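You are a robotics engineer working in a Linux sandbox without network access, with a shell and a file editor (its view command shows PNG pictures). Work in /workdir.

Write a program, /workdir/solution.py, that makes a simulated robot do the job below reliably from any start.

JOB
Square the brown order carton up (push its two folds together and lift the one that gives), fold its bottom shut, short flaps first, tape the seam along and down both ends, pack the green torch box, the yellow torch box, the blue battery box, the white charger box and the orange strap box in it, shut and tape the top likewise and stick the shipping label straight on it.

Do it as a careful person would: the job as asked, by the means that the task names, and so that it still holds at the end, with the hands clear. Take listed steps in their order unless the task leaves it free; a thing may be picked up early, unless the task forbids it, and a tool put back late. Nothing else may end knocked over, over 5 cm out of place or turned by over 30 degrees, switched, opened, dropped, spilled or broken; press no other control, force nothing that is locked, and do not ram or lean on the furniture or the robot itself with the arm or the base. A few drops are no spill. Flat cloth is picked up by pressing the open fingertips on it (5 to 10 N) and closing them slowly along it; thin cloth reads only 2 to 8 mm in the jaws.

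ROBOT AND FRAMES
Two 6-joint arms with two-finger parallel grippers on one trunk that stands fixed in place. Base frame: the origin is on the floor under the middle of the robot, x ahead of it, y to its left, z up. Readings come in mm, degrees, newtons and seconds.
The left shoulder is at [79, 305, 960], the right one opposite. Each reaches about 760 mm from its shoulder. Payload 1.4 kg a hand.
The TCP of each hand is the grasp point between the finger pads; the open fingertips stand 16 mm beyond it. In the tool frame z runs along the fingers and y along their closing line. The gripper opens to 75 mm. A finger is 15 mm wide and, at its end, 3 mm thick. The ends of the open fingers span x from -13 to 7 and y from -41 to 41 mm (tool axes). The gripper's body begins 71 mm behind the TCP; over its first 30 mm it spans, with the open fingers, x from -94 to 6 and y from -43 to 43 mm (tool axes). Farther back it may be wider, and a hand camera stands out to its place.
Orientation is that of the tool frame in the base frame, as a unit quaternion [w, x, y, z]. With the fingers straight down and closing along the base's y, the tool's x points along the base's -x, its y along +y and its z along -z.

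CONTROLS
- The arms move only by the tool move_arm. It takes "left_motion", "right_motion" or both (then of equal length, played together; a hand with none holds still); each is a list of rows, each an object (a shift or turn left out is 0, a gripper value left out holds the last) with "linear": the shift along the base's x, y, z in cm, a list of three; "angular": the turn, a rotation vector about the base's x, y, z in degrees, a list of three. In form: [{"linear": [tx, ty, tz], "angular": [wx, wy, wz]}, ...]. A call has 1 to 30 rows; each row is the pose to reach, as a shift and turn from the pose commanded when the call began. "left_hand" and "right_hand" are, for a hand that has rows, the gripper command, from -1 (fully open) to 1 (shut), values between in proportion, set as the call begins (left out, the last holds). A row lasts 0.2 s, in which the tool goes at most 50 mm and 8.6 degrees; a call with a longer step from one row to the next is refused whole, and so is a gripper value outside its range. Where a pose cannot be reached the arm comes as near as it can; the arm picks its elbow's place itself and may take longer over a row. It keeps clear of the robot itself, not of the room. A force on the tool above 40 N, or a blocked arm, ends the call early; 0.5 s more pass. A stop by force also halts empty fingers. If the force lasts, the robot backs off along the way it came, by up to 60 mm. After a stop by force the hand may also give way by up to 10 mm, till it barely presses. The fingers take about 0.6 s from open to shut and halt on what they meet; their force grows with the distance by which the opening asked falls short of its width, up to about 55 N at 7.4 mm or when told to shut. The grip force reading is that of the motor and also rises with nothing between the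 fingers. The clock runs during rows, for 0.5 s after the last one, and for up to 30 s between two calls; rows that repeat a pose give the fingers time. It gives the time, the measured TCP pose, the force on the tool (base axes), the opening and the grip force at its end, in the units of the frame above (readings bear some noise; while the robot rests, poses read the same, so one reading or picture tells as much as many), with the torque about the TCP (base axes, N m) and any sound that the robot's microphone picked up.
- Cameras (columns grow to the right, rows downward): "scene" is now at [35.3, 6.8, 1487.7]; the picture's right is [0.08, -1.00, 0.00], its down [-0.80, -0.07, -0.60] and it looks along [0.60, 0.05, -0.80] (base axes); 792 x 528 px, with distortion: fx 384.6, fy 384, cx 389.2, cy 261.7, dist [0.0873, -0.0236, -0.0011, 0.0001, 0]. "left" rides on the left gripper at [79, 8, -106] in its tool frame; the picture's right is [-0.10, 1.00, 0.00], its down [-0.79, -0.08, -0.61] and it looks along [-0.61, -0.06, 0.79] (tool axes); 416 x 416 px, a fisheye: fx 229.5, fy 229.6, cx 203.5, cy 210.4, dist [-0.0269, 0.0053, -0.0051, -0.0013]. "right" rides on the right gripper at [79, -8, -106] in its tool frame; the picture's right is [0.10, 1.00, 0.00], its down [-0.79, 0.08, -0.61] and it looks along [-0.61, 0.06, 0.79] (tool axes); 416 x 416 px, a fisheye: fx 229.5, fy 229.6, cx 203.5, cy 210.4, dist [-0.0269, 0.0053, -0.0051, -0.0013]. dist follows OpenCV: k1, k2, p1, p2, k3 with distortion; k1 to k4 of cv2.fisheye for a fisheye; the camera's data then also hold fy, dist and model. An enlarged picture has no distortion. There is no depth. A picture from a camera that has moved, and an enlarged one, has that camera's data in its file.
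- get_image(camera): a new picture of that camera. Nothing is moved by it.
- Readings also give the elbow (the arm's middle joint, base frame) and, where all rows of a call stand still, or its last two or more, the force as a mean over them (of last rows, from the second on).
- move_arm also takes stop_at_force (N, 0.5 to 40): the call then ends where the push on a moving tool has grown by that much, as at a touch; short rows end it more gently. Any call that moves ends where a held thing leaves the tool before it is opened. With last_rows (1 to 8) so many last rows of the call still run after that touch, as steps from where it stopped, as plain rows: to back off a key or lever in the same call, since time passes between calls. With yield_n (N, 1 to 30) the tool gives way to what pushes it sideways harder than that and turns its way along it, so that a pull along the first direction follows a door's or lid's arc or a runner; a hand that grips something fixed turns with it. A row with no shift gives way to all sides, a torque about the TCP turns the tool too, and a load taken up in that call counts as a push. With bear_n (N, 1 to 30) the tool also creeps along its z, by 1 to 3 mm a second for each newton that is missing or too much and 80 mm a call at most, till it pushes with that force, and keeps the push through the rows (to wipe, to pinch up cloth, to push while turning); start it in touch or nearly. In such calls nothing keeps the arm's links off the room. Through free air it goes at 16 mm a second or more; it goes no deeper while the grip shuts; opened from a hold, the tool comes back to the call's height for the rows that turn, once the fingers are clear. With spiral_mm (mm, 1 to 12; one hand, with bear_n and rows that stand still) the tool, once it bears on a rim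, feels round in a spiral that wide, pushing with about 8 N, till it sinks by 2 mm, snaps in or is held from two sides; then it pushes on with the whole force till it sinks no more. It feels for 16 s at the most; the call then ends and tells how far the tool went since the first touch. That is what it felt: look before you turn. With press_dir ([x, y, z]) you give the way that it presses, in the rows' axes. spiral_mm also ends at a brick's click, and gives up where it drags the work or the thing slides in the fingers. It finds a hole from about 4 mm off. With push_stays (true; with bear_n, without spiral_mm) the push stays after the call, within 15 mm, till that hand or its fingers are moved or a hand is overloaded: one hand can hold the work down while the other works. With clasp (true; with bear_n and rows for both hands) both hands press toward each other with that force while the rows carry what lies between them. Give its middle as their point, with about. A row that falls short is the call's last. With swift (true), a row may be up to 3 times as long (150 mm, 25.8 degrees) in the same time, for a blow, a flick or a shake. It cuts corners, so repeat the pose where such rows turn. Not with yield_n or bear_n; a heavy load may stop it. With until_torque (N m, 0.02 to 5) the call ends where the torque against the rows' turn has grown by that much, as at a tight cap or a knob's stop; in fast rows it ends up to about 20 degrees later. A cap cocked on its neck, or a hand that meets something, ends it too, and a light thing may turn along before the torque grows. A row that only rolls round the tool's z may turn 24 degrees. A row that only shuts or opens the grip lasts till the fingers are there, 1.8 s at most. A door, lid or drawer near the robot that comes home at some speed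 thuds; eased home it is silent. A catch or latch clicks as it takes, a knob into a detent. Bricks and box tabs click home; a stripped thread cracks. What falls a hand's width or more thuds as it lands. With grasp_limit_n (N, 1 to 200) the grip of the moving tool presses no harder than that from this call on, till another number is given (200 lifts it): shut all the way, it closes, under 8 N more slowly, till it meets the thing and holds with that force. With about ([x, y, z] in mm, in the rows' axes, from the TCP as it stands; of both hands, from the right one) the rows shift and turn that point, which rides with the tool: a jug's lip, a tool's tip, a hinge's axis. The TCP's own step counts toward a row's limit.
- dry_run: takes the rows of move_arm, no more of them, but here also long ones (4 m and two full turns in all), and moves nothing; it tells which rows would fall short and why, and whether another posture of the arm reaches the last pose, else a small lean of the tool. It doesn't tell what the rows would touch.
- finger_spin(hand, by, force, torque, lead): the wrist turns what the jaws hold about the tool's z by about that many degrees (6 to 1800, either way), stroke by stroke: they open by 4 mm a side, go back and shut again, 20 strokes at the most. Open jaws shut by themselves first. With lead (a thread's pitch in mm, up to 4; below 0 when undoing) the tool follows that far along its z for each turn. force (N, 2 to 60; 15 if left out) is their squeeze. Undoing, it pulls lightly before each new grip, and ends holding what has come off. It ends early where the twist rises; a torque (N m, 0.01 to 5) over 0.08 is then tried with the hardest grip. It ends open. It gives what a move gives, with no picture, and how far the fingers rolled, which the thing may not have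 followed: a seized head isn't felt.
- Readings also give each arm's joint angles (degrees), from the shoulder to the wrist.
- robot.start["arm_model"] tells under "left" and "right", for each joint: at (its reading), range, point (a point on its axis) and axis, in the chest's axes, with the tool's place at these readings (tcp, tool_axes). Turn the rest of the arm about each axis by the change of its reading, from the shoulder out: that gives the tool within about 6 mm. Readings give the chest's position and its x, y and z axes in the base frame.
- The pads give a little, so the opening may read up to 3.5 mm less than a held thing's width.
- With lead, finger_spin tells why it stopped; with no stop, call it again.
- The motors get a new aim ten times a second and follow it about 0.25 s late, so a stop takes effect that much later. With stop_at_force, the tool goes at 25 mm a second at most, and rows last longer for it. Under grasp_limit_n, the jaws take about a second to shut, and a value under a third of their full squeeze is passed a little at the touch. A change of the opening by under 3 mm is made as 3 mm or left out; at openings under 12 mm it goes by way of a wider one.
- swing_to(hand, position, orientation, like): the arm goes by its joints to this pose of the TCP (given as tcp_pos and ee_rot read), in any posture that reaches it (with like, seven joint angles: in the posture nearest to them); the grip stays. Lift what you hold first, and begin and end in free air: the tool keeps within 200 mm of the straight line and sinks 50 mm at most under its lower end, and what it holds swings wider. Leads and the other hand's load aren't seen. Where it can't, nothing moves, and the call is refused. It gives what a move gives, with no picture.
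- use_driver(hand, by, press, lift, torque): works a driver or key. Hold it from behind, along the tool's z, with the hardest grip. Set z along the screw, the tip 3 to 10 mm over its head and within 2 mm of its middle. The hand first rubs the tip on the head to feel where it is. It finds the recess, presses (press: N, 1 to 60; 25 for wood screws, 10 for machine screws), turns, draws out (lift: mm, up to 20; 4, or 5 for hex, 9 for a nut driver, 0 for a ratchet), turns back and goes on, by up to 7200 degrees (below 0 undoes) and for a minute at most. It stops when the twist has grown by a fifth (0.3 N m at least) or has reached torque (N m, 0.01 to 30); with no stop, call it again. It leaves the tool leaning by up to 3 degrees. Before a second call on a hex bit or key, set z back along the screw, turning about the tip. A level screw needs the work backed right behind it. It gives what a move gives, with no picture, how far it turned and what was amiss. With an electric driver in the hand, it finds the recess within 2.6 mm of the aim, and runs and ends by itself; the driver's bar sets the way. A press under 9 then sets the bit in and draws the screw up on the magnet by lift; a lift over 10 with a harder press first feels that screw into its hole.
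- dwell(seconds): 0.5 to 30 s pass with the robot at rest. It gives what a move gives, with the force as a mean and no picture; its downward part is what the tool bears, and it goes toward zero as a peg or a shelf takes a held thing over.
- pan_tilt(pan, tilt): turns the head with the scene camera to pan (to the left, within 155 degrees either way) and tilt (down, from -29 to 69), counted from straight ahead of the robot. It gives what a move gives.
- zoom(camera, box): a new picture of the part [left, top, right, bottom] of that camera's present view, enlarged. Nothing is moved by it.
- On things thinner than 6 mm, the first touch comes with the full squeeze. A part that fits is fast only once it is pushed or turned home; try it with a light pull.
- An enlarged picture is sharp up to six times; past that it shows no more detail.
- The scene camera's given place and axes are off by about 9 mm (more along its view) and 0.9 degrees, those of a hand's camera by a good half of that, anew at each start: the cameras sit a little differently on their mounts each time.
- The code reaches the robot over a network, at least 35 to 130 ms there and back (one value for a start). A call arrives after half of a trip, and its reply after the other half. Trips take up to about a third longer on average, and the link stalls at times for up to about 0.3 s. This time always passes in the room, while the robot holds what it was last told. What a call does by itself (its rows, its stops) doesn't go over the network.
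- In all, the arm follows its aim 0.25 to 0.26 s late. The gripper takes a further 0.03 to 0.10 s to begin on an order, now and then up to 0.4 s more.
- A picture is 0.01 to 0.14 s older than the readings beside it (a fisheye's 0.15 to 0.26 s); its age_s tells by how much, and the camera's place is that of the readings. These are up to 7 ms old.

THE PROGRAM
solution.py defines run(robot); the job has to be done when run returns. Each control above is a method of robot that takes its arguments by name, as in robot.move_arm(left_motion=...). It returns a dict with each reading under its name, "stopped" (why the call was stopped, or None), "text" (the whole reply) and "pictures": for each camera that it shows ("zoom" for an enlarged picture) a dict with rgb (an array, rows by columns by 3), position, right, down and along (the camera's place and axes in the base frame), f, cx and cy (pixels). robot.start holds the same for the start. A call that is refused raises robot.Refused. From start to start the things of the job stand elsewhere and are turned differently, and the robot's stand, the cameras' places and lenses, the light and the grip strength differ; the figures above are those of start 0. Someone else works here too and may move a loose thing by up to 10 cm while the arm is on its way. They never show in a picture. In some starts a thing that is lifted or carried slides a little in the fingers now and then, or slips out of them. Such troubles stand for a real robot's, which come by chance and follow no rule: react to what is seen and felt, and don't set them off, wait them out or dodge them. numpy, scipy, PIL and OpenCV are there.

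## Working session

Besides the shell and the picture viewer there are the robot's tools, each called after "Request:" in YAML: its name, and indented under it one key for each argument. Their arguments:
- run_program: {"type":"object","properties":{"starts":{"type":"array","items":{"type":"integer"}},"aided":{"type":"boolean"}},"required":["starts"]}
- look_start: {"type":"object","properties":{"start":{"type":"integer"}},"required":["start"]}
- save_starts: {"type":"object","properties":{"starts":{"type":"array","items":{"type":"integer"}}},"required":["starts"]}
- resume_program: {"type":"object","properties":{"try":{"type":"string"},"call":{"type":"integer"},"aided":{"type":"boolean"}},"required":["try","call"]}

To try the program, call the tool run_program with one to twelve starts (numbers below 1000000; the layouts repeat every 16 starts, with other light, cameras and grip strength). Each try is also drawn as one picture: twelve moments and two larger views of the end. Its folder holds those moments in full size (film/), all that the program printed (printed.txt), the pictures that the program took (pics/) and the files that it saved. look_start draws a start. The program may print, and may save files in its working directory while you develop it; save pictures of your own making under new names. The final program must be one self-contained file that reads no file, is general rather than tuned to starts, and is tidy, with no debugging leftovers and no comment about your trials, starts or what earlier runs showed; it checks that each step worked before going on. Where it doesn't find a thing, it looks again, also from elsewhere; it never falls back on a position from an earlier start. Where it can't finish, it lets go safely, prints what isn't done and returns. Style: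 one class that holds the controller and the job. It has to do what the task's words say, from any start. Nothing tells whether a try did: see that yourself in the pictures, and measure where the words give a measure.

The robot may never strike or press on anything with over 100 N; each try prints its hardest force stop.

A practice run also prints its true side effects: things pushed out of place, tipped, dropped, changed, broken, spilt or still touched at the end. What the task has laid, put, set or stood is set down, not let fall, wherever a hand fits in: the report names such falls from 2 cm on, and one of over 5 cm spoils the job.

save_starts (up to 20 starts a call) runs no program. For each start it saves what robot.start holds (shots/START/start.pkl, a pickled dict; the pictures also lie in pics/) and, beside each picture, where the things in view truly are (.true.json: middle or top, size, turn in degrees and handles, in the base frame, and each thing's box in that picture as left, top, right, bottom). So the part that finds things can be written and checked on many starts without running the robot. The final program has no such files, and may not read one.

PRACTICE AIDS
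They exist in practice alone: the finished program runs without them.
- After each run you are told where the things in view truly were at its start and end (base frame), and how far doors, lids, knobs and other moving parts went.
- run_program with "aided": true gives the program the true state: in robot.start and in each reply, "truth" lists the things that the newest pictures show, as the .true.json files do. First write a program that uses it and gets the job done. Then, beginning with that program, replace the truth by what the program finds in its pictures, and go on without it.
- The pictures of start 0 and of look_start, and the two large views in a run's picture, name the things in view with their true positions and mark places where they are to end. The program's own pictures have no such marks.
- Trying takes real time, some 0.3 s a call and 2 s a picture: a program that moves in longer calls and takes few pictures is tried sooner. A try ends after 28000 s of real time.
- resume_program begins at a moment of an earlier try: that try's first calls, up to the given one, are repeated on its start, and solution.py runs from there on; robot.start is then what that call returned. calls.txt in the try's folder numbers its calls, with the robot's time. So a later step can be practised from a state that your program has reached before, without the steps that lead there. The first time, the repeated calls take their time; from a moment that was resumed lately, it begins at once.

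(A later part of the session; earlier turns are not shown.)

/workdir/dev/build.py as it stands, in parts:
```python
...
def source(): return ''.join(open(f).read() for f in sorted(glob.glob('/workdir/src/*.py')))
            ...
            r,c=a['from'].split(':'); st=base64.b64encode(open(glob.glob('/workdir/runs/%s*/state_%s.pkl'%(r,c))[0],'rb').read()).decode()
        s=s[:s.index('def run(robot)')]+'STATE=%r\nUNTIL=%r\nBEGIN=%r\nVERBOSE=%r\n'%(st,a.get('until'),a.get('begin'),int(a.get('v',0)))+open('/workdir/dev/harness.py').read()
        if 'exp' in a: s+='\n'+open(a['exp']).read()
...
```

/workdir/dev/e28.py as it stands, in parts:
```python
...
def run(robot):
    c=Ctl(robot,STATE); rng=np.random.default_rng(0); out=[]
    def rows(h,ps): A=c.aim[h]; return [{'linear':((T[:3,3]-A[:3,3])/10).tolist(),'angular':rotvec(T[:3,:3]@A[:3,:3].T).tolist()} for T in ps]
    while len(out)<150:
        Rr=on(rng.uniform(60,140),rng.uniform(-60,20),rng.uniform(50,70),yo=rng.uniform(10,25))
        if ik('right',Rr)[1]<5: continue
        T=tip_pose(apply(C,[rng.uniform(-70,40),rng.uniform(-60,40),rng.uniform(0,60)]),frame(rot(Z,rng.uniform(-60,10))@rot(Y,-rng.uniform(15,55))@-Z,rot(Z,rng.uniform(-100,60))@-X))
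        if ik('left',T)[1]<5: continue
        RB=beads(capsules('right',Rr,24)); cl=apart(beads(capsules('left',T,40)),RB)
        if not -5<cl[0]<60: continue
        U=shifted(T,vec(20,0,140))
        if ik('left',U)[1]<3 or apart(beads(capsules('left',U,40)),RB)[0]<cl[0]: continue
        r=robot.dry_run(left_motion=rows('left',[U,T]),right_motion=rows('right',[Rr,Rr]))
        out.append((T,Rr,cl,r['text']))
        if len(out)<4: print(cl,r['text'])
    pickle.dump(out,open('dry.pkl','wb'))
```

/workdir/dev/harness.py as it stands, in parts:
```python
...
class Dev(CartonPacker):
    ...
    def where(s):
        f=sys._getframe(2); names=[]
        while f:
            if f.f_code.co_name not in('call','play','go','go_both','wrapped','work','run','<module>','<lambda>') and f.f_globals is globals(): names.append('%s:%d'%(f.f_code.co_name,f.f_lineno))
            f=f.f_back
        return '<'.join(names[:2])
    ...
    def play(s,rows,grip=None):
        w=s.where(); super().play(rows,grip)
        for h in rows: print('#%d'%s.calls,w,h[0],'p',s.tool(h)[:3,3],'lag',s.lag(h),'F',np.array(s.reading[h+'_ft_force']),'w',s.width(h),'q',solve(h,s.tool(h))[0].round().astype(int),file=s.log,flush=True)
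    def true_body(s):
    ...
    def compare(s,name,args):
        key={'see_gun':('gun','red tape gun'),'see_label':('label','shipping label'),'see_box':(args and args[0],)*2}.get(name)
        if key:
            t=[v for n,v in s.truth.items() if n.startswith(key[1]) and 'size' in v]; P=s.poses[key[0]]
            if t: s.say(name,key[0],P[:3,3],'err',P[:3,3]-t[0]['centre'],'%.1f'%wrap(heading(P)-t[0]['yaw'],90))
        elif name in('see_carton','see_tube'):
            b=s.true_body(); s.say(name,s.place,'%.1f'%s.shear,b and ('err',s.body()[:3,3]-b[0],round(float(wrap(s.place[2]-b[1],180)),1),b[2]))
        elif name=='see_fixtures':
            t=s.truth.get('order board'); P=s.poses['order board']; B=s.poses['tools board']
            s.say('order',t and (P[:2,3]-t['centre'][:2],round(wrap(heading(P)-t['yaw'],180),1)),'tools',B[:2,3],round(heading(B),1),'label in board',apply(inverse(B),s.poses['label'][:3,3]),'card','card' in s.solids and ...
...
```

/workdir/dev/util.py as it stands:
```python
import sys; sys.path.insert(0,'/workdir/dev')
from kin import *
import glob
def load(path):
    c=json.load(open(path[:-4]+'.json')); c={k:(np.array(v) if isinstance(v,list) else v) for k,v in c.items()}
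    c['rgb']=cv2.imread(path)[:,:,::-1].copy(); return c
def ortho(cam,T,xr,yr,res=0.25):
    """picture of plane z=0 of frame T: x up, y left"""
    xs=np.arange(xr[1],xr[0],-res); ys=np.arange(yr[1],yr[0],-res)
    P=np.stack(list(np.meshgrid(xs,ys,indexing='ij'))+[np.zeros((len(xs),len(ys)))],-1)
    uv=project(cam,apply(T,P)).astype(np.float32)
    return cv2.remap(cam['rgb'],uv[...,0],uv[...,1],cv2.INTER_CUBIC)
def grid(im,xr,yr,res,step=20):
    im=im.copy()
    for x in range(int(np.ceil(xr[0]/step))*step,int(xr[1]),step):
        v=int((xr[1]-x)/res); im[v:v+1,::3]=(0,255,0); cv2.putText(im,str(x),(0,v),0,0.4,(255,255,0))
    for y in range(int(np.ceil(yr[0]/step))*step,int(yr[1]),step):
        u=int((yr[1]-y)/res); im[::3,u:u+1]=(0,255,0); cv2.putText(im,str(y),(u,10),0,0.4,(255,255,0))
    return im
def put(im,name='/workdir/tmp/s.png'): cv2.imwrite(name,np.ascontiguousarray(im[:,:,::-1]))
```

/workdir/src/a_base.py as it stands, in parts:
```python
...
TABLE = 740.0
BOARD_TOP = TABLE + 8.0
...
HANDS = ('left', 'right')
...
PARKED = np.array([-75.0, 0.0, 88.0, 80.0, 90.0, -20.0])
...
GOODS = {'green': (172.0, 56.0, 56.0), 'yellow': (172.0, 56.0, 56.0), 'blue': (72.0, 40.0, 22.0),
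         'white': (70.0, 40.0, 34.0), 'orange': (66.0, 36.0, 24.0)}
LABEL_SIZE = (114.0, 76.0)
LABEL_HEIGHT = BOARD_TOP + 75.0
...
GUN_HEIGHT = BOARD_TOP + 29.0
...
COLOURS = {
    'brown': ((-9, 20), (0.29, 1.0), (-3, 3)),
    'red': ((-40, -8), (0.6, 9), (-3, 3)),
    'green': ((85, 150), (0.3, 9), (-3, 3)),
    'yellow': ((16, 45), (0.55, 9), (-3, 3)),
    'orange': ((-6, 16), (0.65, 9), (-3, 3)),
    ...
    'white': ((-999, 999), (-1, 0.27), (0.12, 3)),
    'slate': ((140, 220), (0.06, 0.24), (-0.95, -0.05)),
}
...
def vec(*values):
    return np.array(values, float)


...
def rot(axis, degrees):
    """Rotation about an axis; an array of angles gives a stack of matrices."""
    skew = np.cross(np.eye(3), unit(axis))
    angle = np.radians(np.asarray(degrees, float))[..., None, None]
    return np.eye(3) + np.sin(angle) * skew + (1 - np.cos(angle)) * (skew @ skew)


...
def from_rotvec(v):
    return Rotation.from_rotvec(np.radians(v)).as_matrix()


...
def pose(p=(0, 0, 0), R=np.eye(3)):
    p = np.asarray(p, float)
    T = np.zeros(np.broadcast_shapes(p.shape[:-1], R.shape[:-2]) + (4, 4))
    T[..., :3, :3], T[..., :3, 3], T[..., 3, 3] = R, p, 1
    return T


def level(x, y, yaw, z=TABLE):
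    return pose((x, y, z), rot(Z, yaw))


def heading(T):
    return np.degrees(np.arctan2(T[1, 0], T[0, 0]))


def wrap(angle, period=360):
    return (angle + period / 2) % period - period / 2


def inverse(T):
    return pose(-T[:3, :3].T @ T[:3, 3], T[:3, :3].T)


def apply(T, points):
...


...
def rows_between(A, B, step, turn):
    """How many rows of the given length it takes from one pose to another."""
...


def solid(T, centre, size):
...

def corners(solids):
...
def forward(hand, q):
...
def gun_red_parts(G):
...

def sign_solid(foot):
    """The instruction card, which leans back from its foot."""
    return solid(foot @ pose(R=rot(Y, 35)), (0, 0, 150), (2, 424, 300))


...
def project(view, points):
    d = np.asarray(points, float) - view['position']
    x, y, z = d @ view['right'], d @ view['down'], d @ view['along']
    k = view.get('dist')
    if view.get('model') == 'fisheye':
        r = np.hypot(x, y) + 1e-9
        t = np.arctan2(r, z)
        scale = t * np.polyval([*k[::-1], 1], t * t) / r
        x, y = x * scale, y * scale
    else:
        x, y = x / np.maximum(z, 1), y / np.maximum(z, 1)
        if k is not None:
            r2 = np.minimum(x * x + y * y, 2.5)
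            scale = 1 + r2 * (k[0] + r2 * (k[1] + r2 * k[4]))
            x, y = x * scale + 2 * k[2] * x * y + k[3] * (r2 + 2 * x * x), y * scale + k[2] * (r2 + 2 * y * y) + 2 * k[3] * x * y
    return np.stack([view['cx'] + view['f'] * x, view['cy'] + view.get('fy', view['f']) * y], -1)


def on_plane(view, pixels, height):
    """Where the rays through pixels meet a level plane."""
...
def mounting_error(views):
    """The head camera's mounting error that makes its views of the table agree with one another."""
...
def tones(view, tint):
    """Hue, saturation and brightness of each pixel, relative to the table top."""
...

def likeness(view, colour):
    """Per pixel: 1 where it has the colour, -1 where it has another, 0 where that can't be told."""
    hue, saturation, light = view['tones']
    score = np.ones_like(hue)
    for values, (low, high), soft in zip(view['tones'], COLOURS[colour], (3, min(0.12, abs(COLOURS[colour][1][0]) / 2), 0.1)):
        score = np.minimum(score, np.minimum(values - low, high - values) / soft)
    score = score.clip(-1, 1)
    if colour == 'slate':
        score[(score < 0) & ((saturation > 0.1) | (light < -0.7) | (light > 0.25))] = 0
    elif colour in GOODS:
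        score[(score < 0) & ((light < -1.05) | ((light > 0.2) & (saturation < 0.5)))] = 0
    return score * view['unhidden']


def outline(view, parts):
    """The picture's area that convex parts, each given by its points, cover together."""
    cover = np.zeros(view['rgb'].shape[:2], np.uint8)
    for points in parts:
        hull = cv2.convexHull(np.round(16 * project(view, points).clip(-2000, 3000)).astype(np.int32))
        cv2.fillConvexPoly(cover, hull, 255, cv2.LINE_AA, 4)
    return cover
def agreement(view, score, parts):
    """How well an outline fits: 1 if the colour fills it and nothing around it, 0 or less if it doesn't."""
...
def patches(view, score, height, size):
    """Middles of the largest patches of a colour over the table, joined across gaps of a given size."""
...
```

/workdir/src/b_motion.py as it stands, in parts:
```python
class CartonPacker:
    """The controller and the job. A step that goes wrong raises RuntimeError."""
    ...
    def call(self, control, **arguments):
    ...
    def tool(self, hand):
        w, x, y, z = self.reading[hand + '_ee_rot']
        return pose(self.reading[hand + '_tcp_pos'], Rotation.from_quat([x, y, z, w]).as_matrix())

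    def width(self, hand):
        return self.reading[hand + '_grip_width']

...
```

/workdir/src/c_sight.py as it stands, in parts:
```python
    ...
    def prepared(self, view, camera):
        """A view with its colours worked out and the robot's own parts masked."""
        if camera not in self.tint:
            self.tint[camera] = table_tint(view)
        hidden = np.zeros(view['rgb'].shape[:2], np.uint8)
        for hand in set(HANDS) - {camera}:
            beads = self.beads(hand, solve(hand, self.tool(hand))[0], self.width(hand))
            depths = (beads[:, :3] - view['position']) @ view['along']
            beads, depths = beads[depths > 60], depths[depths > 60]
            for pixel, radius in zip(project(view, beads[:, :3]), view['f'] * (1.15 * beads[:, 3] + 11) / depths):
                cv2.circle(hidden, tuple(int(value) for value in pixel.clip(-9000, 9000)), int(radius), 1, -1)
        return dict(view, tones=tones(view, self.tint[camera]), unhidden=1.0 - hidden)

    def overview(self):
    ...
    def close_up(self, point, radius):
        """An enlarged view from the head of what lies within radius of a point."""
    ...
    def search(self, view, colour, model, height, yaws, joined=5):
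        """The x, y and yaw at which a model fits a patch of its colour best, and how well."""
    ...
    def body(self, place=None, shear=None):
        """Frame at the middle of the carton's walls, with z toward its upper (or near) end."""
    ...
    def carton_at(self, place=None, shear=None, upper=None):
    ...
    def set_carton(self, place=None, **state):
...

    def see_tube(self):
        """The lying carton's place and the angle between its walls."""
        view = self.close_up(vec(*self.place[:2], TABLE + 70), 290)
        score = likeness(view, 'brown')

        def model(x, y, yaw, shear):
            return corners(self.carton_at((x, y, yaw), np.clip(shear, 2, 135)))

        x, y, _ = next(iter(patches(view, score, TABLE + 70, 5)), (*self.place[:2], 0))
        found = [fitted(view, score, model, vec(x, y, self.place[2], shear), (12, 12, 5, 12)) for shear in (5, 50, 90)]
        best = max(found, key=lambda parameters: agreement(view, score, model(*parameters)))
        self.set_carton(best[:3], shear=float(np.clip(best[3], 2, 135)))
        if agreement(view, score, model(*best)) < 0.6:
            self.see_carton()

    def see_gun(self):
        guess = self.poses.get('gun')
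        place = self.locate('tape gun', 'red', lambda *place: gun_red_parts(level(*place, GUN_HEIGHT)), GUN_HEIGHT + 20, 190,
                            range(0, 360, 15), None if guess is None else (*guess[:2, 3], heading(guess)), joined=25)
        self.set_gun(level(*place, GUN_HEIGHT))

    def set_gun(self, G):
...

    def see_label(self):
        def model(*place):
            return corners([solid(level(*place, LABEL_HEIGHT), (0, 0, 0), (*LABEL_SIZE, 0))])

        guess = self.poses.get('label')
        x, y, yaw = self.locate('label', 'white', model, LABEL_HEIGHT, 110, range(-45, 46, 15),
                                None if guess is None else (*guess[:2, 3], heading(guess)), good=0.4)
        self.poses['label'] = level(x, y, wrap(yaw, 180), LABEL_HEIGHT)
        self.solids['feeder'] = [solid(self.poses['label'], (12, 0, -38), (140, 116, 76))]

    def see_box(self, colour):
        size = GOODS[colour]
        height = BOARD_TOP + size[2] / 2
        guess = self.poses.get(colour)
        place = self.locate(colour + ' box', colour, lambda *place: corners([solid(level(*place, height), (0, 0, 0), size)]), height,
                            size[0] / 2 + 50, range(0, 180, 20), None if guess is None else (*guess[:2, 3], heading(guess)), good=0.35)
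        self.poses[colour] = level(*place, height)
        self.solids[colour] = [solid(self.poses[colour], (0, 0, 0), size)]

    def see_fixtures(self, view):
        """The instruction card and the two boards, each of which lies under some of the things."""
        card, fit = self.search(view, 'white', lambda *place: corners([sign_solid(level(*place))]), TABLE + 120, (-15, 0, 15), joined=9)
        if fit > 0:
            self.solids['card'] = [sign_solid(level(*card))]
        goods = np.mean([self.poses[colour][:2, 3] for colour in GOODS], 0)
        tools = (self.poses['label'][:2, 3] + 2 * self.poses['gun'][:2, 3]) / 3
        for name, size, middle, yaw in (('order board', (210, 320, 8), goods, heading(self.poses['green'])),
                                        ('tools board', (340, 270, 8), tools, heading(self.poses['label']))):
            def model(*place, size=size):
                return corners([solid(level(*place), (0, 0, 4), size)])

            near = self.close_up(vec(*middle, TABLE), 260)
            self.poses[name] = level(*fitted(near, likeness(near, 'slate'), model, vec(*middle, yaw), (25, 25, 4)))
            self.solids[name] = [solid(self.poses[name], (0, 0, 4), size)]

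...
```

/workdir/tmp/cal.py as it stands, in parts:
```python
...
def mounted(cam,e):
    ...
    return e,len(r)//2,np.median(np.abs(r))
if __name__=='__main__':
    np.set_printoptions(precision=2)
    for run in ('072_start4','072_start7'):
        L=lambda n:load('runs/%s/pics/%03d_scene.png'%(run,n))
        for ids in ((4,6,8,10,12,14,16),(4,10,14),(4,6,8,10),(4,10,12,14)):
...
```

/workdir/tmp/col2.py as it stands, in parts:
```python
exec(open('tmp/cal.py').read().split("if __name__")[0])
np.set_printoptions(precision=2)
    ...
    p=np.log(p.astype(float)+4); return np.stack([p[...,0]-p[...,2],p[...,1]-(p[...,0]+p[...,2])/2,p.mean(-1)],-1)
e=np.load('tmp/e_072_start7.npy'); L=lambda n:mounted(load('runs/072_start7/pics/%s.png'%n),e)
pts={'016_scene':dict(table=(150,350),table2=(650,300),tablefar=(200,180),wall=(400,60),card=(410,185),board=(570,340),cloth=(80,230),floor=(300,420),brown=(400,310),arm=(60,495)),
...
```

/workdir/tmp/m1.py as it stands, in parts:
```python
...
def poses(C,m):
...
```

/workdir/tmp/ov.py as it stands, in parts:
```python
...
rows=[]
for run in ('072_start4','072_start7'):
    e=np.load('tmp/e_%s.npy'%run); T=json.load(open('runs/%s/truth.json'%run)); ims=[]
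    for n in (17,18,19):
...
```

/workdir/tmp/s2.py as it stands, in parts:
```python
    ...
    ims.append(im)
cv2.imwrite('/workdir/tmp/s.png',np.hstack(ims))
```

```bash
cd /workdir; cat > dev/off.py <<'E'
"""offline helpers: exec(open('dev/off.py').read())"""
import sys,time,json,glob,pickle,os
sys.path.insert(0,'/workdir/dev'); import build
exec(build.source()); np.set_printoptions(precision=1,suppress=True,linewidth=220)
def load(path):
    c=json.load(open(path[:-4]+'.json')); c={k:(np.array(v) if isinstance(v,list) else v) for k,v in c.items()}
    c['rgb']=cv2.imread(path)[:,:,::-1].copy(); return c
def put(im,name='/workdir/tmp/s.png'): cv2.imwrite(name,np.ascontiguousarray(im[:,:,::-1]))
def quat(R): x,y,z,w=Rotation.from_matrix(R).as_quat(); return [w,x,y,z]
class Fake:
    """ideal arms; zooms are cut from one picture"""
    Refused=KeyError
    def __init__(s,view=None):
        s.view=view; s.T={h:forward(h,PARKED) for h in HANDS}; s.w={h:0 for h in HANDS}; s.t=0; s.hook=None; s.start=s.reply()
    def reply(s,**k):
        r=dict(stopped=None,text='',clock=s.t,**k)
        for h in HANDS: r.update({h+'_tcp_pos':s.T[h][:3,3].copy(),h+'_ee_rot':quat(s.T[h][:3,:3]),h+'_grip_width':s.w[h],h+'_ft_force':[0,0,0]})
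        return r
    def move_arm(s,**k):
        A=dict(s.T); n=len(k.get('left_motion') or k.get('right_motion')); assert n<=30
        for h in HANDS:
            if h+'_hand' in k: s.w[h]=37.5*(1-k[h+'_hand'])
        for i in range(n):
            for h in HANDS:
                if h+'_motion' in k:
                    r=k[h+'_motion'][i]; T=pose(A[h][:3,3]+10*np.array(r['linear']),from_rotvec(r['angular'])@A[h][:3,:3])
                    assert rows_between(s.T[h],T,50,8.6)<=1.0001; s.T[h]=T
            if s.hook: s.hook([h for h in HANDS if h+'_motion' in k])
        s.t+=n*.2+.5; return s.reply()
    def dwell(s,seconds): s.t+=seconds; return s.reply()
    def pan_tilt(s,**k): return s.reply()
    def get_image(s,camera): return s.reply(pictures={camera:s.view})
    def zoom(s,camera,box):
        v=s.view; k=792/(box[2]-box[0]); z={a:v[a] for a in('position','right','down','along')}; z.update(f=v['f']*k,cx=(v['cx']-box[0])*k,cy=(v['cy']-box[1])*k)
        u,w=np.meshgrid(np.arange(792.),np.arange(528.)); P=v['position']+100*(((u-z['cx'])/z['f'])[...,None]*v['right']+((w-z['cy'])/z['f'])[...,None]*v['down']+v['along'])
        uv=project(v,P).astype(np.float32); z['rgb']=cv2.remap(v['rgb'],uv[...,0],uv[...,1],cv2.INTER_CUBIC); return s.reply(pictures={'zoom':z})
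def overlay(view,score,parts):
    im=view['rgb'].copy(); o=outline(view,parts)>127; im[cv2.morphologyEx(o.astype(np.uint8),cv2.MORPH_GRADIENT,np.ones((2,2)))>0]=(255,0,255)
    s=np.repeat((127+127*score).astype(np.uint8)[...,None],3,2); s[cv2.morphologyEx(o.astype(np.uint8),cv2.MORPH_GRADIENT,np.ones((2,2)))>0]=(255,0,0)
    return np.hstack([im,s])
E
cat > tmp/t1.py <<'E'
exec(open('dev/off.py').read())
shown=[]; _ag=agreement
for run in ('072_start4','072_start7'):
    T=json.load(open('runs/%s/truth.json'%run)); c=CartonPacker(Fake(load('runs/%s/pics/016_scene.png'%run))); c.opening={h:0 for h in HANDS}
    t=time.time(); c.mount=mounting_error([load('runs/%s/pics/%03d_scene.png'%(run,n)) for n in (4,6,8,10,12,16)]); print(c.mount,np.load('tmp/e_%s.npy'%run),time.time()-t)
    v=c.overview(); print(c.tint)
    def tr(f,*a):
        t=time.time()
        try: f(*a)
        except RuntimeError as e: print(e)
        print(f.__name__,a,'%.1fs'%(time.time()-t),end=' ')
    tr(c.see_carton); print(c.place,T['carton']['centre'],T['carton']['yaw'])
    tr(c.see_gun); print(c.poses['gun'][:3,3]-T['red tape gun']['centre'],heading(c.poses['gun'])-T['red tape gun']['yaw'])
    tr(c.see_label); print(c.poses['label'][:3,3]-T['shipping label']['centre'],heading(c.poses['label'])-T['shipping label']['yaw'])
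    for k in GOODS:
        t_=[x for n,x in T.items() if n.startswith(k)][0]; tr(c.see_box,k); print(c.poses[k][:3,3]-t_['centre'],heading(c.poses[k])-t_['yaw'])
    c.see_fixtures(v); print([(c.poses[k][:3,3],heading(c.poses[k])) for k in('order board','tools board')],T.get('order board'))
    im=v['rgb'].copy()
    for n,s in c.solids.items():
        if n!='trunk': im[cv2.morphologyEx((outline(v,corners(s))>127).astype(np.uint8),cv2.MORPH_GRADIENT,np.ones((2,2)))>0]=(255,0,255)
    shown.append(np.hstack([im,np.dstack([(127+127*likeness(v,k)).astype(np.uint8) for k in('white','slate','blue')])])[80:440])
put(np.vstack(shown))
E
python3 tmp/t1.py
```

```text
[-3.5  3.2  9.6  0.8 -0.6 -0.1] [-2.9  3.1 10.2  0.8 -0.6 -0.1] 7.735170841217041
{'scene': array([-0.1,  0. ], dtype=float32)}
see_carton () 0.7s [518.3 -12.5   4.1] [509.0, 79.0, 742.0] -86.0
see_gun () 0.2s [2.2 3.8 0. ] 1.1394596755934367
see_label () 0.2s [0.3 3.7 0. ] 90.07598560941355
the green box is not to be seen
see_box ('green',) 0.5s Traceback (most recent call last):
  File "/workdir/tmp/t1.py", line 16, in <module>
    t_=[x for n,x in T.items() if n.startswith(k)][0]; tr(c.see_box,k); print(c.poses[k][:3,3]-t_['centre'],heading(c.poses[k])-t_['yaw'])
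                                                                              ~~~~~~~^^^
KeyError: 'green'
```

View /workdir/tmp/s.png

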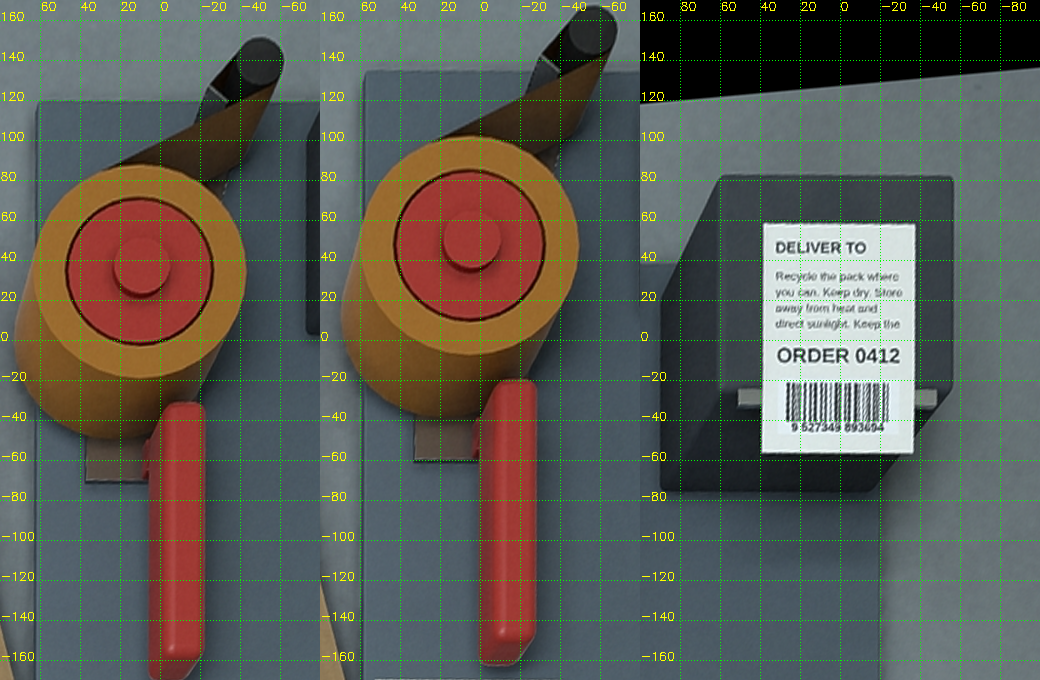

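```bash
cd /workdir; cat > tmp/t2.py <<'E'
exec(open('dev/off.py').read())
rows=[]
for run,P in (('072_start4',(640,480)),('072_start7',(650,420))):
    T=json.load(open('runs/%s/truth.json'%run)); c=CartonPacker(Fake(load('runs/%s/pics/016_scene.png'%run))); c.opening={h:0 for h in HANDS}; c.mount=np.load('tmp/e_%s.npy'%run)
    v=c.overview(); z=c.close_up(vec(*P,770),170)
    g=lambda k:np.repeat((127+127*likeness(z,k)).astype(np.uint8)[...,None],3,2)[:,60:330]
    rows.append(np.hstack([z['rgb'][:,60:330]]+[g(k) for k in GOODS]))
    for k in GOODS:
        size=GOODS[k]; h=748+size[2]/2; m=lambda *p:corners([solid(level(*p,h),(0,0,0),size)]); t=[x for n,x in T.items() if n.startswith(k)][0]
        print(k,c.search(v,k,m,h,range(0,180,20)),t['centre'],t['yaw'],agreement(z,likeness(z,k),m(*t['centre'][:2],t['yaw'])),len(patches(v,likeness(v,k),h,5)))
put(np.vstack(rows))
E
python3 tmp/t2.py
```

```text
green (array([769.4, 446.7, 102.9]), np.float64(0.12046010075090084)) [758.0, 442.0, 776.0] -66.0 0.1574921865440994 1
yellow (array([681.1, 404.7, 115.6]), np.float64(0.754619596087818)) [676.0, 405.0, 776.0] -66.0 0.6787363238337313 1
blue (array([712.1, 730.2, 159.5]), np.float64(0.4413428064869915)) [582.0, 420.0, 759.0] -66.0 0.16034385383088473 3
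white (array([317.2, 661.1,   3. ]), np.float64(0.6045966120120401)) [625.0, 325.0, 765.0] -66.0 -0.3232787152835836 9
orange (array([ 789.5, -136. ,  109.7]), np.float64(0.49767343959241084)) [540.0, 344.0, 760.0] -66.0 0.20127011432101358 7
green (array([542. , 409.7,  96.5]), np.float64(0.5683363548934915)) [536.0, 411.0, 776.0] 97.0 0.5235181103622796 1
yellow (array([638.6, 423.1,  96.7]), np.float64(0.519009424881534)) [626.0, 422.0, 776.0] 97.0 0.46997917208803275 1
blue (array([719.5, 375.2,  69.2]), np.float64(-0.11086174471838404)) [711.0, 380.0, 759.0] 97.0 -0.251607245742302 2
white (array([605.6, 219.8, -22.8]), np.float64(0.6568701779161525)) [699.0, 483.0, 765.0] 97.0 -0.4071021181708969 10
orange (array([743.2, -35.2, 108.3]), np.float64(0.43349558073614036)) [775.0, 440.0, 760.0] 97.0 0.3534334567918454 5
```

View /workdir/tmp/s.png

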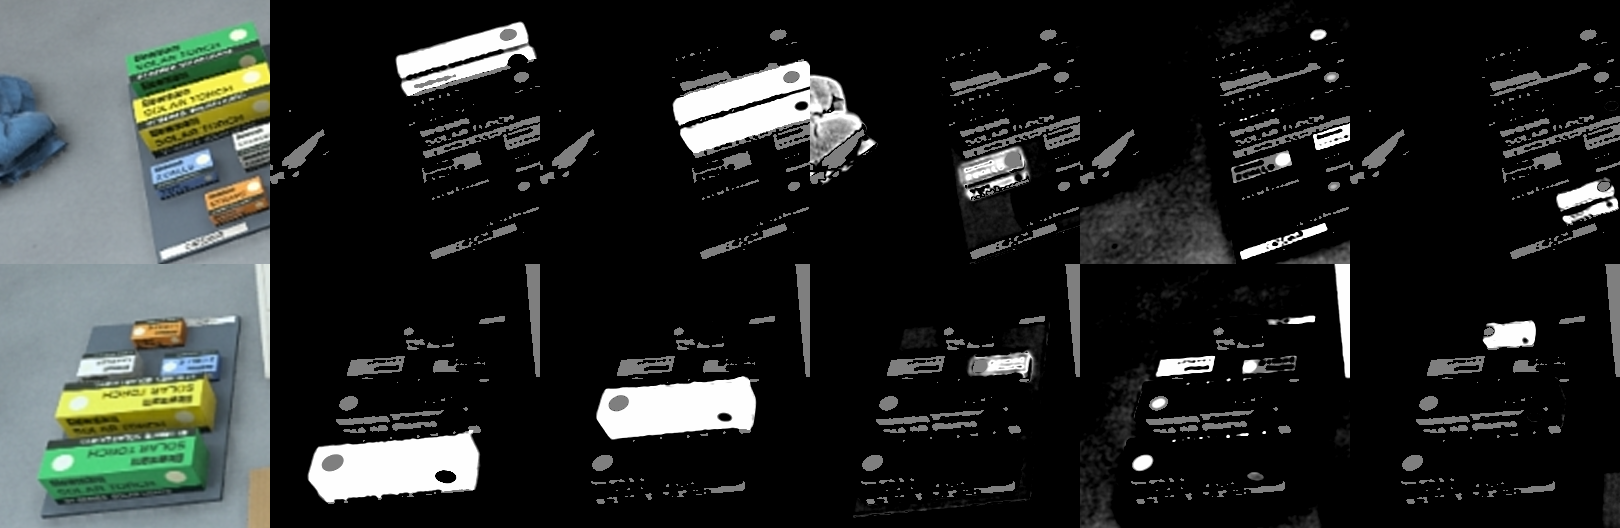

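```bash
cd /workdir; cat > tmp/t3.py <<'E'
exec(open('tmp/cal.py').read().split("if __name__")[0])
ims=[]
for run in ('072_start4','072_start7'):
    e=np.load('tmp/e_%s.npy'%run); T=json.load(open('runs/%s/truth.json'%run)); c=mounted(load('runs/%s/pics/017_zoom.png'%run),e); row=[]
    for n,t in T.items():
        if n.endswith('box'):
            s=t['size']; r=(-s[0]/2-10,s[0]/2+10); im=grid(ortho(c,pose(vec(*t['centre'])+Z*s[2]/2,rot(Z,t['yaw']+90)),(-50,50),r,.4),(-50,50),r,.4,10); row.append(im)
    ims.append(np.hstack(row))
put(np.vstack(ims))
E
python3 tmp/t3.py
```

```text
(no output)
```

View /workdir/tmp/s.png

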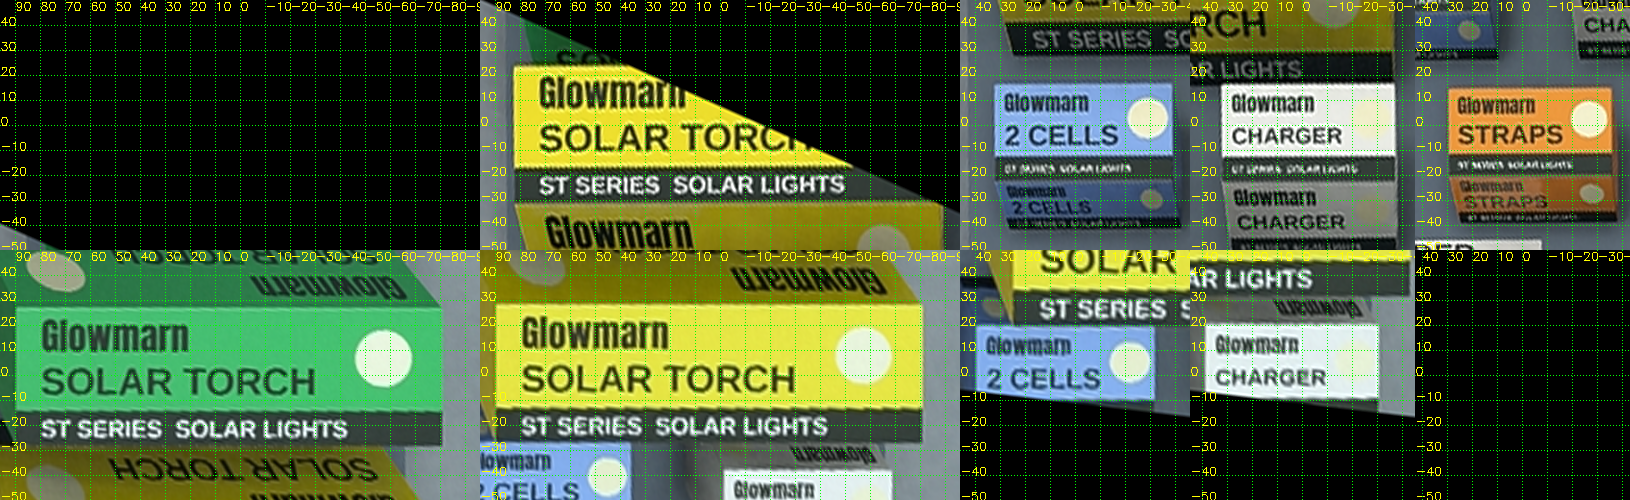

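```bash
cd /workdir; cat > dev/ed.py <<'E'
import re,sys
def sub(path,old,new):
    p='/workdir/src/'+path; s=open(p).read(); assert s.count(old)==1,(s.count(old),old[:60]); open(p,'w').write(s.replace(old,new))
def redef(path,name,new):
    """replace a whole def (module level or method) by new text"""
    p='/workdir/src/'+path; s=open(p).read(); m=re.search(r'^( *)def %s\(.*?(?=^\1(?:def |class |# -|[A-Z_]+ = )|^(?:def |class |# -)|\Z)'%name,s,re.S|re.M); assert m,name
    tail='\n\n' if m.group(1) else '\n\n\n'
    open(p,'w').write(s[:m.start()]+(new.strip('\n')+tail if new else '')+s[m.end():])
E
cat > tmp/e.py <<'E'
exec(open('/workdir/dev/ed.py').read())
redef('a_base.py','likeness','''
def likeness(view, colour):
    """Per pixel: 1 where it has the colour, -1 where it has another, 0 where that can't be told."""
    _, saturation, light = view['tones']
    score = np.ones_like(light)
    for values, (low, high), soft in zip(view['tones'], COLOURS[colour], (3, min(0.12, abs(COLOURS[colour][1][0]) / 2), 0.1)):
        score = np.minimum(score, np.minimum(values - low, high - values) / soft)
    score = score.clip(-1, 1)
    if colour == 'slate':
        score[(score < 0) & ((saturation > 0.1) | (light < -0.7) | (light > 0.25))] = 0
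    elif colour not in ('brown', 'red'):
        score = cv2.morphologyEx(score, cv2.MORPH_CLOSE, np.ones((view['print'],) * 2))
    return score * view['unhidden']


def box_scores(view, colour):
    """Scores for the layers of box_layers."""
    score, dark = likeness(view, colour), likeness(view, 'dark')
    return [np.maximum(score, -0.5 * (dark <= 0)), 0.5 * dark, 0.7 * score.clip(0)]
''')
redef('a_base.py','agreement','''
def agreement(view, scores, layers):
    """How well a model fits: 1 if its colours fill their outlines and nothing around them, 0 or less if they don't."""
    insides = [outline(view, parts) > 127 for parts in layers]
    whole = np.any(insides, 0)
    ring = cv2.dilate(whole.astype(np.uint8), np.ones((7, 7))).astype(bool) & ~whole
    values = [score[inside] for score, inside in zip(scores[:2], insides)]
    filled = min(1.15 * value.sum() / (np.abs(value).sum() + 0.15 * len(value) + 1) + 0.5 * index for index, value in enumerate(values))
    return filled - scores[0][ring].clip(0).sum() / (ring.sum() + 1)
''')
redef('a_base.py','fitted','''
def fitted(view, scores, model, guess, steps, rounds=2):
    """The parameters near guess at which the layers of model(*parameters) cover the best-scoring pixels."""
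    steps, weights = np.asarray(steps, float), [score.astype(np.float32).ravel() / 255 for score in scores]
    move = np.zeros(len(steps))

    def cost(move):
        layers = model(*(guess + move * steps))
        return 0.5 * move @ move - sum(outline(view, parts).ravel() @ weight for parts, weight in zip(layers, weights))

    for size in (1.0, -0.4)[:rounds]:
        simplex = move + size * np.vstack([np.zeros(len(steps)), np.eye(len(steps))])
        move = minimize(cost, move, method='Nelder-Mead', options=dict(initial_simplex=simplex, xatol=0.03, fatol=1e9, maxfev=500)).x
    return guess + move * steps
''')
sub('a_base.py',"def sign_solid(foot):",'''def box_layers(T, size, eye):
    """A printed box as seen from eye: the coloured part of its top, the dark band beside that, the coloured parts of its sides."""
    length, width, height = size
    sides = [solid(T, (*(normal[:2] * size[:2] / 2), height / 8), np.where(normal, 0, (length, width, 0.75 * height)))
             for normal in (X, -X, Y, -Y) if normal @ (apply(inverse(T), eye) - normal * size / 2) > 0]
    return [corners([solid(T, (0, width / 8, height / 2), (length, 0.75 * width, 0))]),
            corners([solid(T, (0, -0.375 * width, height / 2), (length, width / 4, 0))]), corners(sides)]


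def sign_solid(foot):''')
sub('a_base.py',"    'slate': (","    'dark': ((-999, 999), (-1, 0.4), (-9, -0.6)),\n    'slate': (")
sub('c_sight.py',"        return dict(view, tones=tones(view, self.tint[camera]), unhidden=1.0 - hidden)",
"        letters = 3 if view['f'] < 600 else 5  # pixels across printed strokes\n        return dict(view, tones=tones(view, self.tint[camera]), unhidden=1.0 - hidden, print=letters)")
redef('c_sight.py','search','''
    def search(self, view, scores, model, height, yaws, joined=5):
        """The places (x, y, yaw) at which a model fits patches of its colour, the best first."""
        def rating(place):
            return -agreement(view, scores, model(*place))

        trials = [sorted((vec(x, y, yaw) for yaw in yaws), key=rating)[:3] for x, y, _ in patches(view, scores[0], height, joined)]
        found = [min((fitted(view, scores, model, trial, (12, 12, 8), rounds=1) for trial in group), key=rating) for group in trials]
        return sorted((place for place in found if rating(place) < 0), key=rating)
''')
redef('c_sight.py','locate','''
    def locate(self, name, scoring, model, height, radius, yaws, guess=None, joined=5, good=0.6, around=None):
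        """Where a thing is (x, y, yaw). It is looked for at guess, around a point, all over, and then with the head turned."""
        def guesses():
            if guess is not None:
                yield np.array(guess, float)
            for point in (guess, around):
                if point is not None:
                    view = self.close_up(vec(*point[:2], height), radius + 170)
                    yield from self.search(view, scoring(view), model, height, yaws, joined)[:2]
            for pan in (0, 30, -30):
                if pan:
                    self.call('pan_tilt', pan=pan, tilt=50)
                view = self.overview()
                if pan:
                    self.call('pan_tilt', pan=0, tilt=53)
                    self.overview()
                yield from self.search(view, scoring(view), model, height, yaws, joined)[:3]

        for trial in guesses():
            near = self.close_up(vec(*trial[:2], height), radius)
            scores = scoring(near)
            place = fitted(near, scores, model, trial, (8, 8, 4))
            if agreement(near, scores, model(*place)) > good:
                return place
        raise RuntimeError(f'the {name} is not to be seen')

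    def known_place(self, name):
        return vec(*self.poses[name][:2, 3], heading(self.poses[name])) if name in self.poses else None
''')
redef('c_sight.py','see_carton','''
    def see_carton(self):
        self.set_carton(self.locate('carton', coloured('brown'), lambda *place: [corners(self.carton_at(place))],
                                    self.body((0, 0, 0))[2, 3], 260, range(-45, 46, 15), self.place))
''')
redef('c_sight.py','see_tube','''
    def see_tube(self):
        """The lying carton's place and the angle between its walls."""
        view = self.close_up(vec(*self.place[:2], TABLE + 70), 290)
        scores = [likeness(view, 'brown')]

        def model(x, y, yaw, shear):
            return [corners(self.carton_at((x, y, yaw), np.clip(shear, 2, 135)))]

        x, y, _ = next(iter(patches(view, scores[0], TABLE + 70, 5)), (*self.place[:2], 0))
        found = [fitted(view, scores, model, vec(x, y, self.place[2], shear), (12, 12, 5, 12)) for shear in (5, 50, 90)]
        best = max(found, key=lambda parameters: agreement(view, scores, model(*parameters)))
        self.set_carton(best[:3], shear=float(np.clip(best[3], 2, 135)))
        if agreement(view, scores, model(*best)) < 0.6:
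            self.see_carton()
''')
redef('c_sight.py','see_gun','''
    def see_gun(self):
        place = self.locate('tape gun', coloured('red'), lambda *place: [gun_red_parts(level(*place, GUN_HEIGHT))], GUN_HEIGHT + 20,
                            190, range(0, 360, 15), self.known_place('gun'), joined=25)
        self.set_gun(level(*place, GUN_HEIGHT))
''')
redef('c_sight.py','see_label','''
    def see_label(self):
        def model(*place):
            T = level(*place, LABEL_HEIGHT)
            return [corners([solid(T, (0, 0, 0), (*LABEL_SIZE, 0))]),
                    corners([solid(T, (25, y, 0), (100, 12, 0)) for y in (-48, 48)])]

        x, y, yaw = self.locate('label', coloured('white', 'dark'), model, LABEL_HEIGHT, 110, range(-45, 46, 15),
                                self.known_place('label'), good=0.45)
        self.poses['label'] = level(x, y, wrap(yaw, 180), LABEL_HEIGHT)
        self.solids['feeder'] = [solid(self.poses['label'], (26, 0, -38), (114, 116, 76)), solid(self.poses['label'], (0, 0, 0), (*LABEL_SIZE, 2))]
''')
redef('c_sight.py','see_box','''
    def see_box(self, colour):
        size = np.array(GOODS[colour])
        height = BOARD_TOP + size[2] / 2
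        others = [self.poses[name][:3, 3] for name in GOODS if name in self.poses]
        place = self.locate(colour + ' box', lambda view: box_scores(view, colour),
                            lambda *place: box_layers(level(*place, height), size, self.head['position']), height, size[0] / 2 + 50,
                            range(0, 360, 20), self.known_place(colour), good=0.45, around=others[-1] if others else None)
        self.poses[colour] = level(*place, height)
        self.solids[colour] = [solid(self.poses[colour], (0, 0, 0), size)]
''')
sub('c_sight.py','''        card, fit = self.search(view, 'white', lambda *place: corners([sign_solid(level(*place))]), TABLE + 120, (-15, 0, 15), joined=9)
        if fit > 0:
            self.solids['card'] = [sign_solid(level(*card))]
''','''        cards = self.search(view, [likeness(view, 'white')], lambda *place: [corners([sign_solid(level(*place))])], TABLE, (0,), 9)
        self.solids['card'] = [sign_solid(level(*place)) for place in cards[:1]]
''')
sub('c_sight.py',"return corners([solid(level(*place), (0, 0, 4), size)])","return [corners([solid(level(*place), (0, 0, 4), size)])]")
sub('c_sight.py',"fitted(near, likeness(near, 'slate'), model","fitted(near, [likeness(near, 'slate')], model")
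sub('a_base.py',"def box_scores(view, colour):",'''def coloured(*colours):
    return lambda view: [likeness(view, colour) for colour in colours]


def box_scores(view, colour):''')
E
python3 tmp/e.py; sed -i 's/^    def tr(f,\*a):/    def tr(f,*a):\n        if 0: pass/' tmp/t1.py; python3 tmp/t1.py
```

```text
[-3.5  3.2  9.6  0.8 -0.6 -0.1] [-2.9  3.1 10.2  0.8 -0.6 -0.1] 5.981964349746704
{'scene': array([-0.1,  0. ], dtype=float32)}
see_carton () 2.9s [518.3 -12.2   4.1] [509.0, 79.0, 742.0] -86.0
the tape gun is not to be seen
see_gun () 0.2s Traceback (most recent call last):
  File "/workdir/tmp/t1.py", line 14, in <module>
    tr(c.see_gun); print(c.poses['gun'][:3,3]-T['red tape gun']['centre'],heading(c.poses['gun'])-T['red tape gun']['yaw'])
                         ~~~~~~~^^^^^^^
KeyError: 'gun'
```

View /workdir/tmp/s.png

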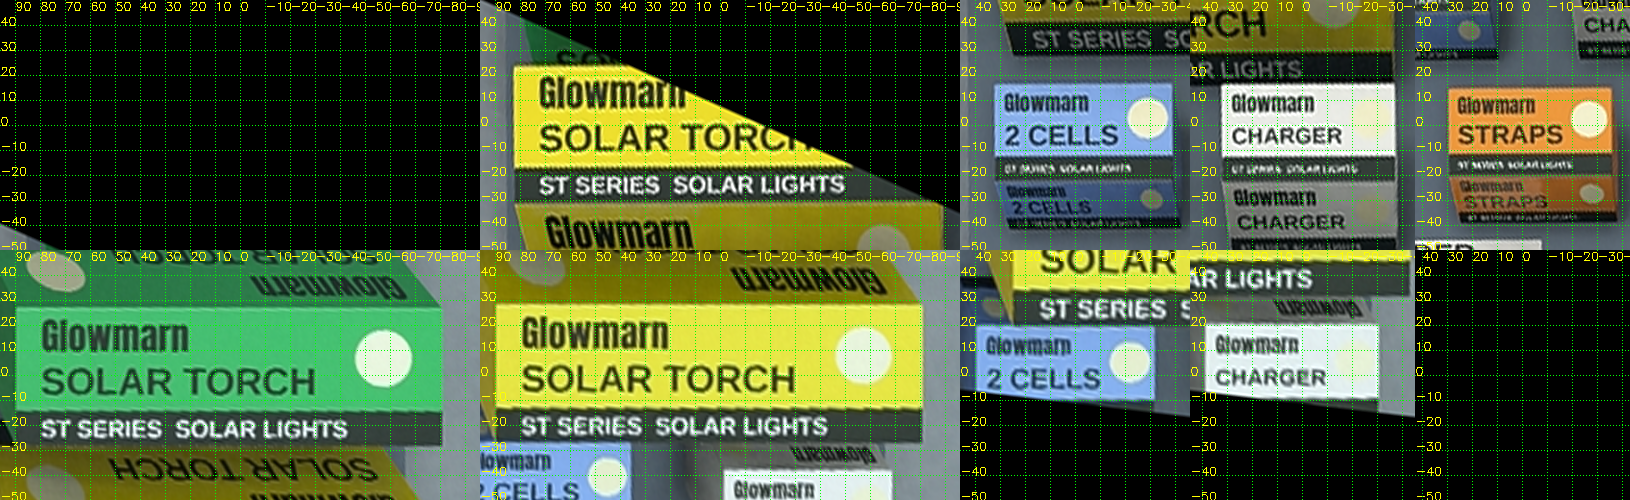

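```bash
cd /workdir; cat > tmp/e.py <<'E'
exec(open('/workdir/dev/ed.py').read())
redef('c_sight.py','search','''
    def search(self, view, scores, model, height, yaws, joined=5):
        """The places (x, y, yaw) at which a model fits patches of its colour, the best first."""
        def rating(place):
            return -agreement(view, scores, model(*place))

        def centred(point, yaw):
            moments = cv2.moments(outline(view, model(*point[:2], yaw)[0]))
            middle = on_plane(view, vec(moments['m10'], moments['m01']) / (moments['m00'] + 1), height)
            return vec(*(2 * point - middle)[:2], yaw)

        trials = [sorted((centred(point, yaw) for yaw in yaws), key=rating)[:3] for point in patches(view, scores[0], height, joined)]
        trials = sorted(trials, key=lambda group: rating(group[0]))[:5]
        found = [min((fitted(view, scores, model, trial, (12, 12, 8), rounds=1) for trial in group), key=rating) for group in trials]
        return sorted((place for place in found if rating(place) < 0), key=rating)
''')
E
python3 tmp/e.py; python3 tmp/t1.py
```

```text
[-3.5  3.2  9.6  0.8 -0.6 -0.1] [-2.9  3.1 10.2  0.8 -0.6 -0.1] 7.479390621185303
{'scene': array([-0.1,  0. ], dtype=float32)}
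see_carton () 1.8s [518.2 -12.4   4.1] [509.0, 79.0, 742.0] -86.0
see_gun () 0.2s [2.  3.8 0. ] 1.1215309505395767
the label is not to be seen
see_label () 1.9s Traceback (most recent call last):
  File "/workdir/tmp/t1.py", line 15, in <module>
    tr(c.see_label); print(c.poses['label'][:3,3]-T['shipping label']['centre'],heading(c.poses['label'])-T['shipping label']['yaw'])
                           ~~~~~~~^^^^^^^^^
KeyError: 'label'
```

```bash
cd /workdir; cat > tmp/t2.py <<'E'
exec(open('dev/off.py').read())
rows=[]
for run in ('072_start4','072_start7'):
    T=json.load(open('runs/%s/truth.json'%run)); c=CartonPacker(Fake(load('runs/%s/pics/016_scene.png'%run))); c.opening={h:0 for h in HANDS}; c.mount=np.load('tmp/e_%s.npy'%run)
    v=c.overview(); t=T['shipping label']; z=c.close_up(vec(*t['centre']),110)
    P=level(*t['centre'][:2],t['yaw']+90,823); L=[corners([solid(P, (0, 0, 0), (*LABEL_SIZE, 0))]),corners([solid(P, (25, y, 0), (100, 12, 0)) for y in (-48, 48)])]
    sc=coloured('white','dark')(z); print(agreement(z,sc,L),agreement(v,coloured('white','dark')(v),L),patches(v,likeness(v,'white'),823,5)[:,:2].round().tolist(),t['centre'])
    rows.append(np.hstack([overlay(z,sc[0],L[0]),overlay(z,sc[1],L[1])[:,396:],np.repeat((127+127*likeness(v,'white')).astype(np.uint8)[::2,::2,None],3,2)]))
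put(np.vstack(rows))
E
python3 tmp/t2.py
```

```text
-0.5703898302047339 0.36268947882158464 [[333.0, 373.0], [549.0, -477.0], [315.0, -272.0], [593.0, 306.0], [444.0, 338.0], [295.0, 691.0], [555.0, 366.0], [735.0, 79.0], [768.0, 375.0]] [552.0, -481.0, 823.0]
-0.5192100658919497 0.32284732461856497 [[356.0, 497.0], [558.0, -420.0], [559.0, 196.0], [319.0, -227.0], [738.0, 338.0], [510.0, 455.0], [654.0, 373.0], [785.0, 509.0], [788.0, 417.0], [701.0, 172.0]] [559.0, -421.0, 823.0]
```

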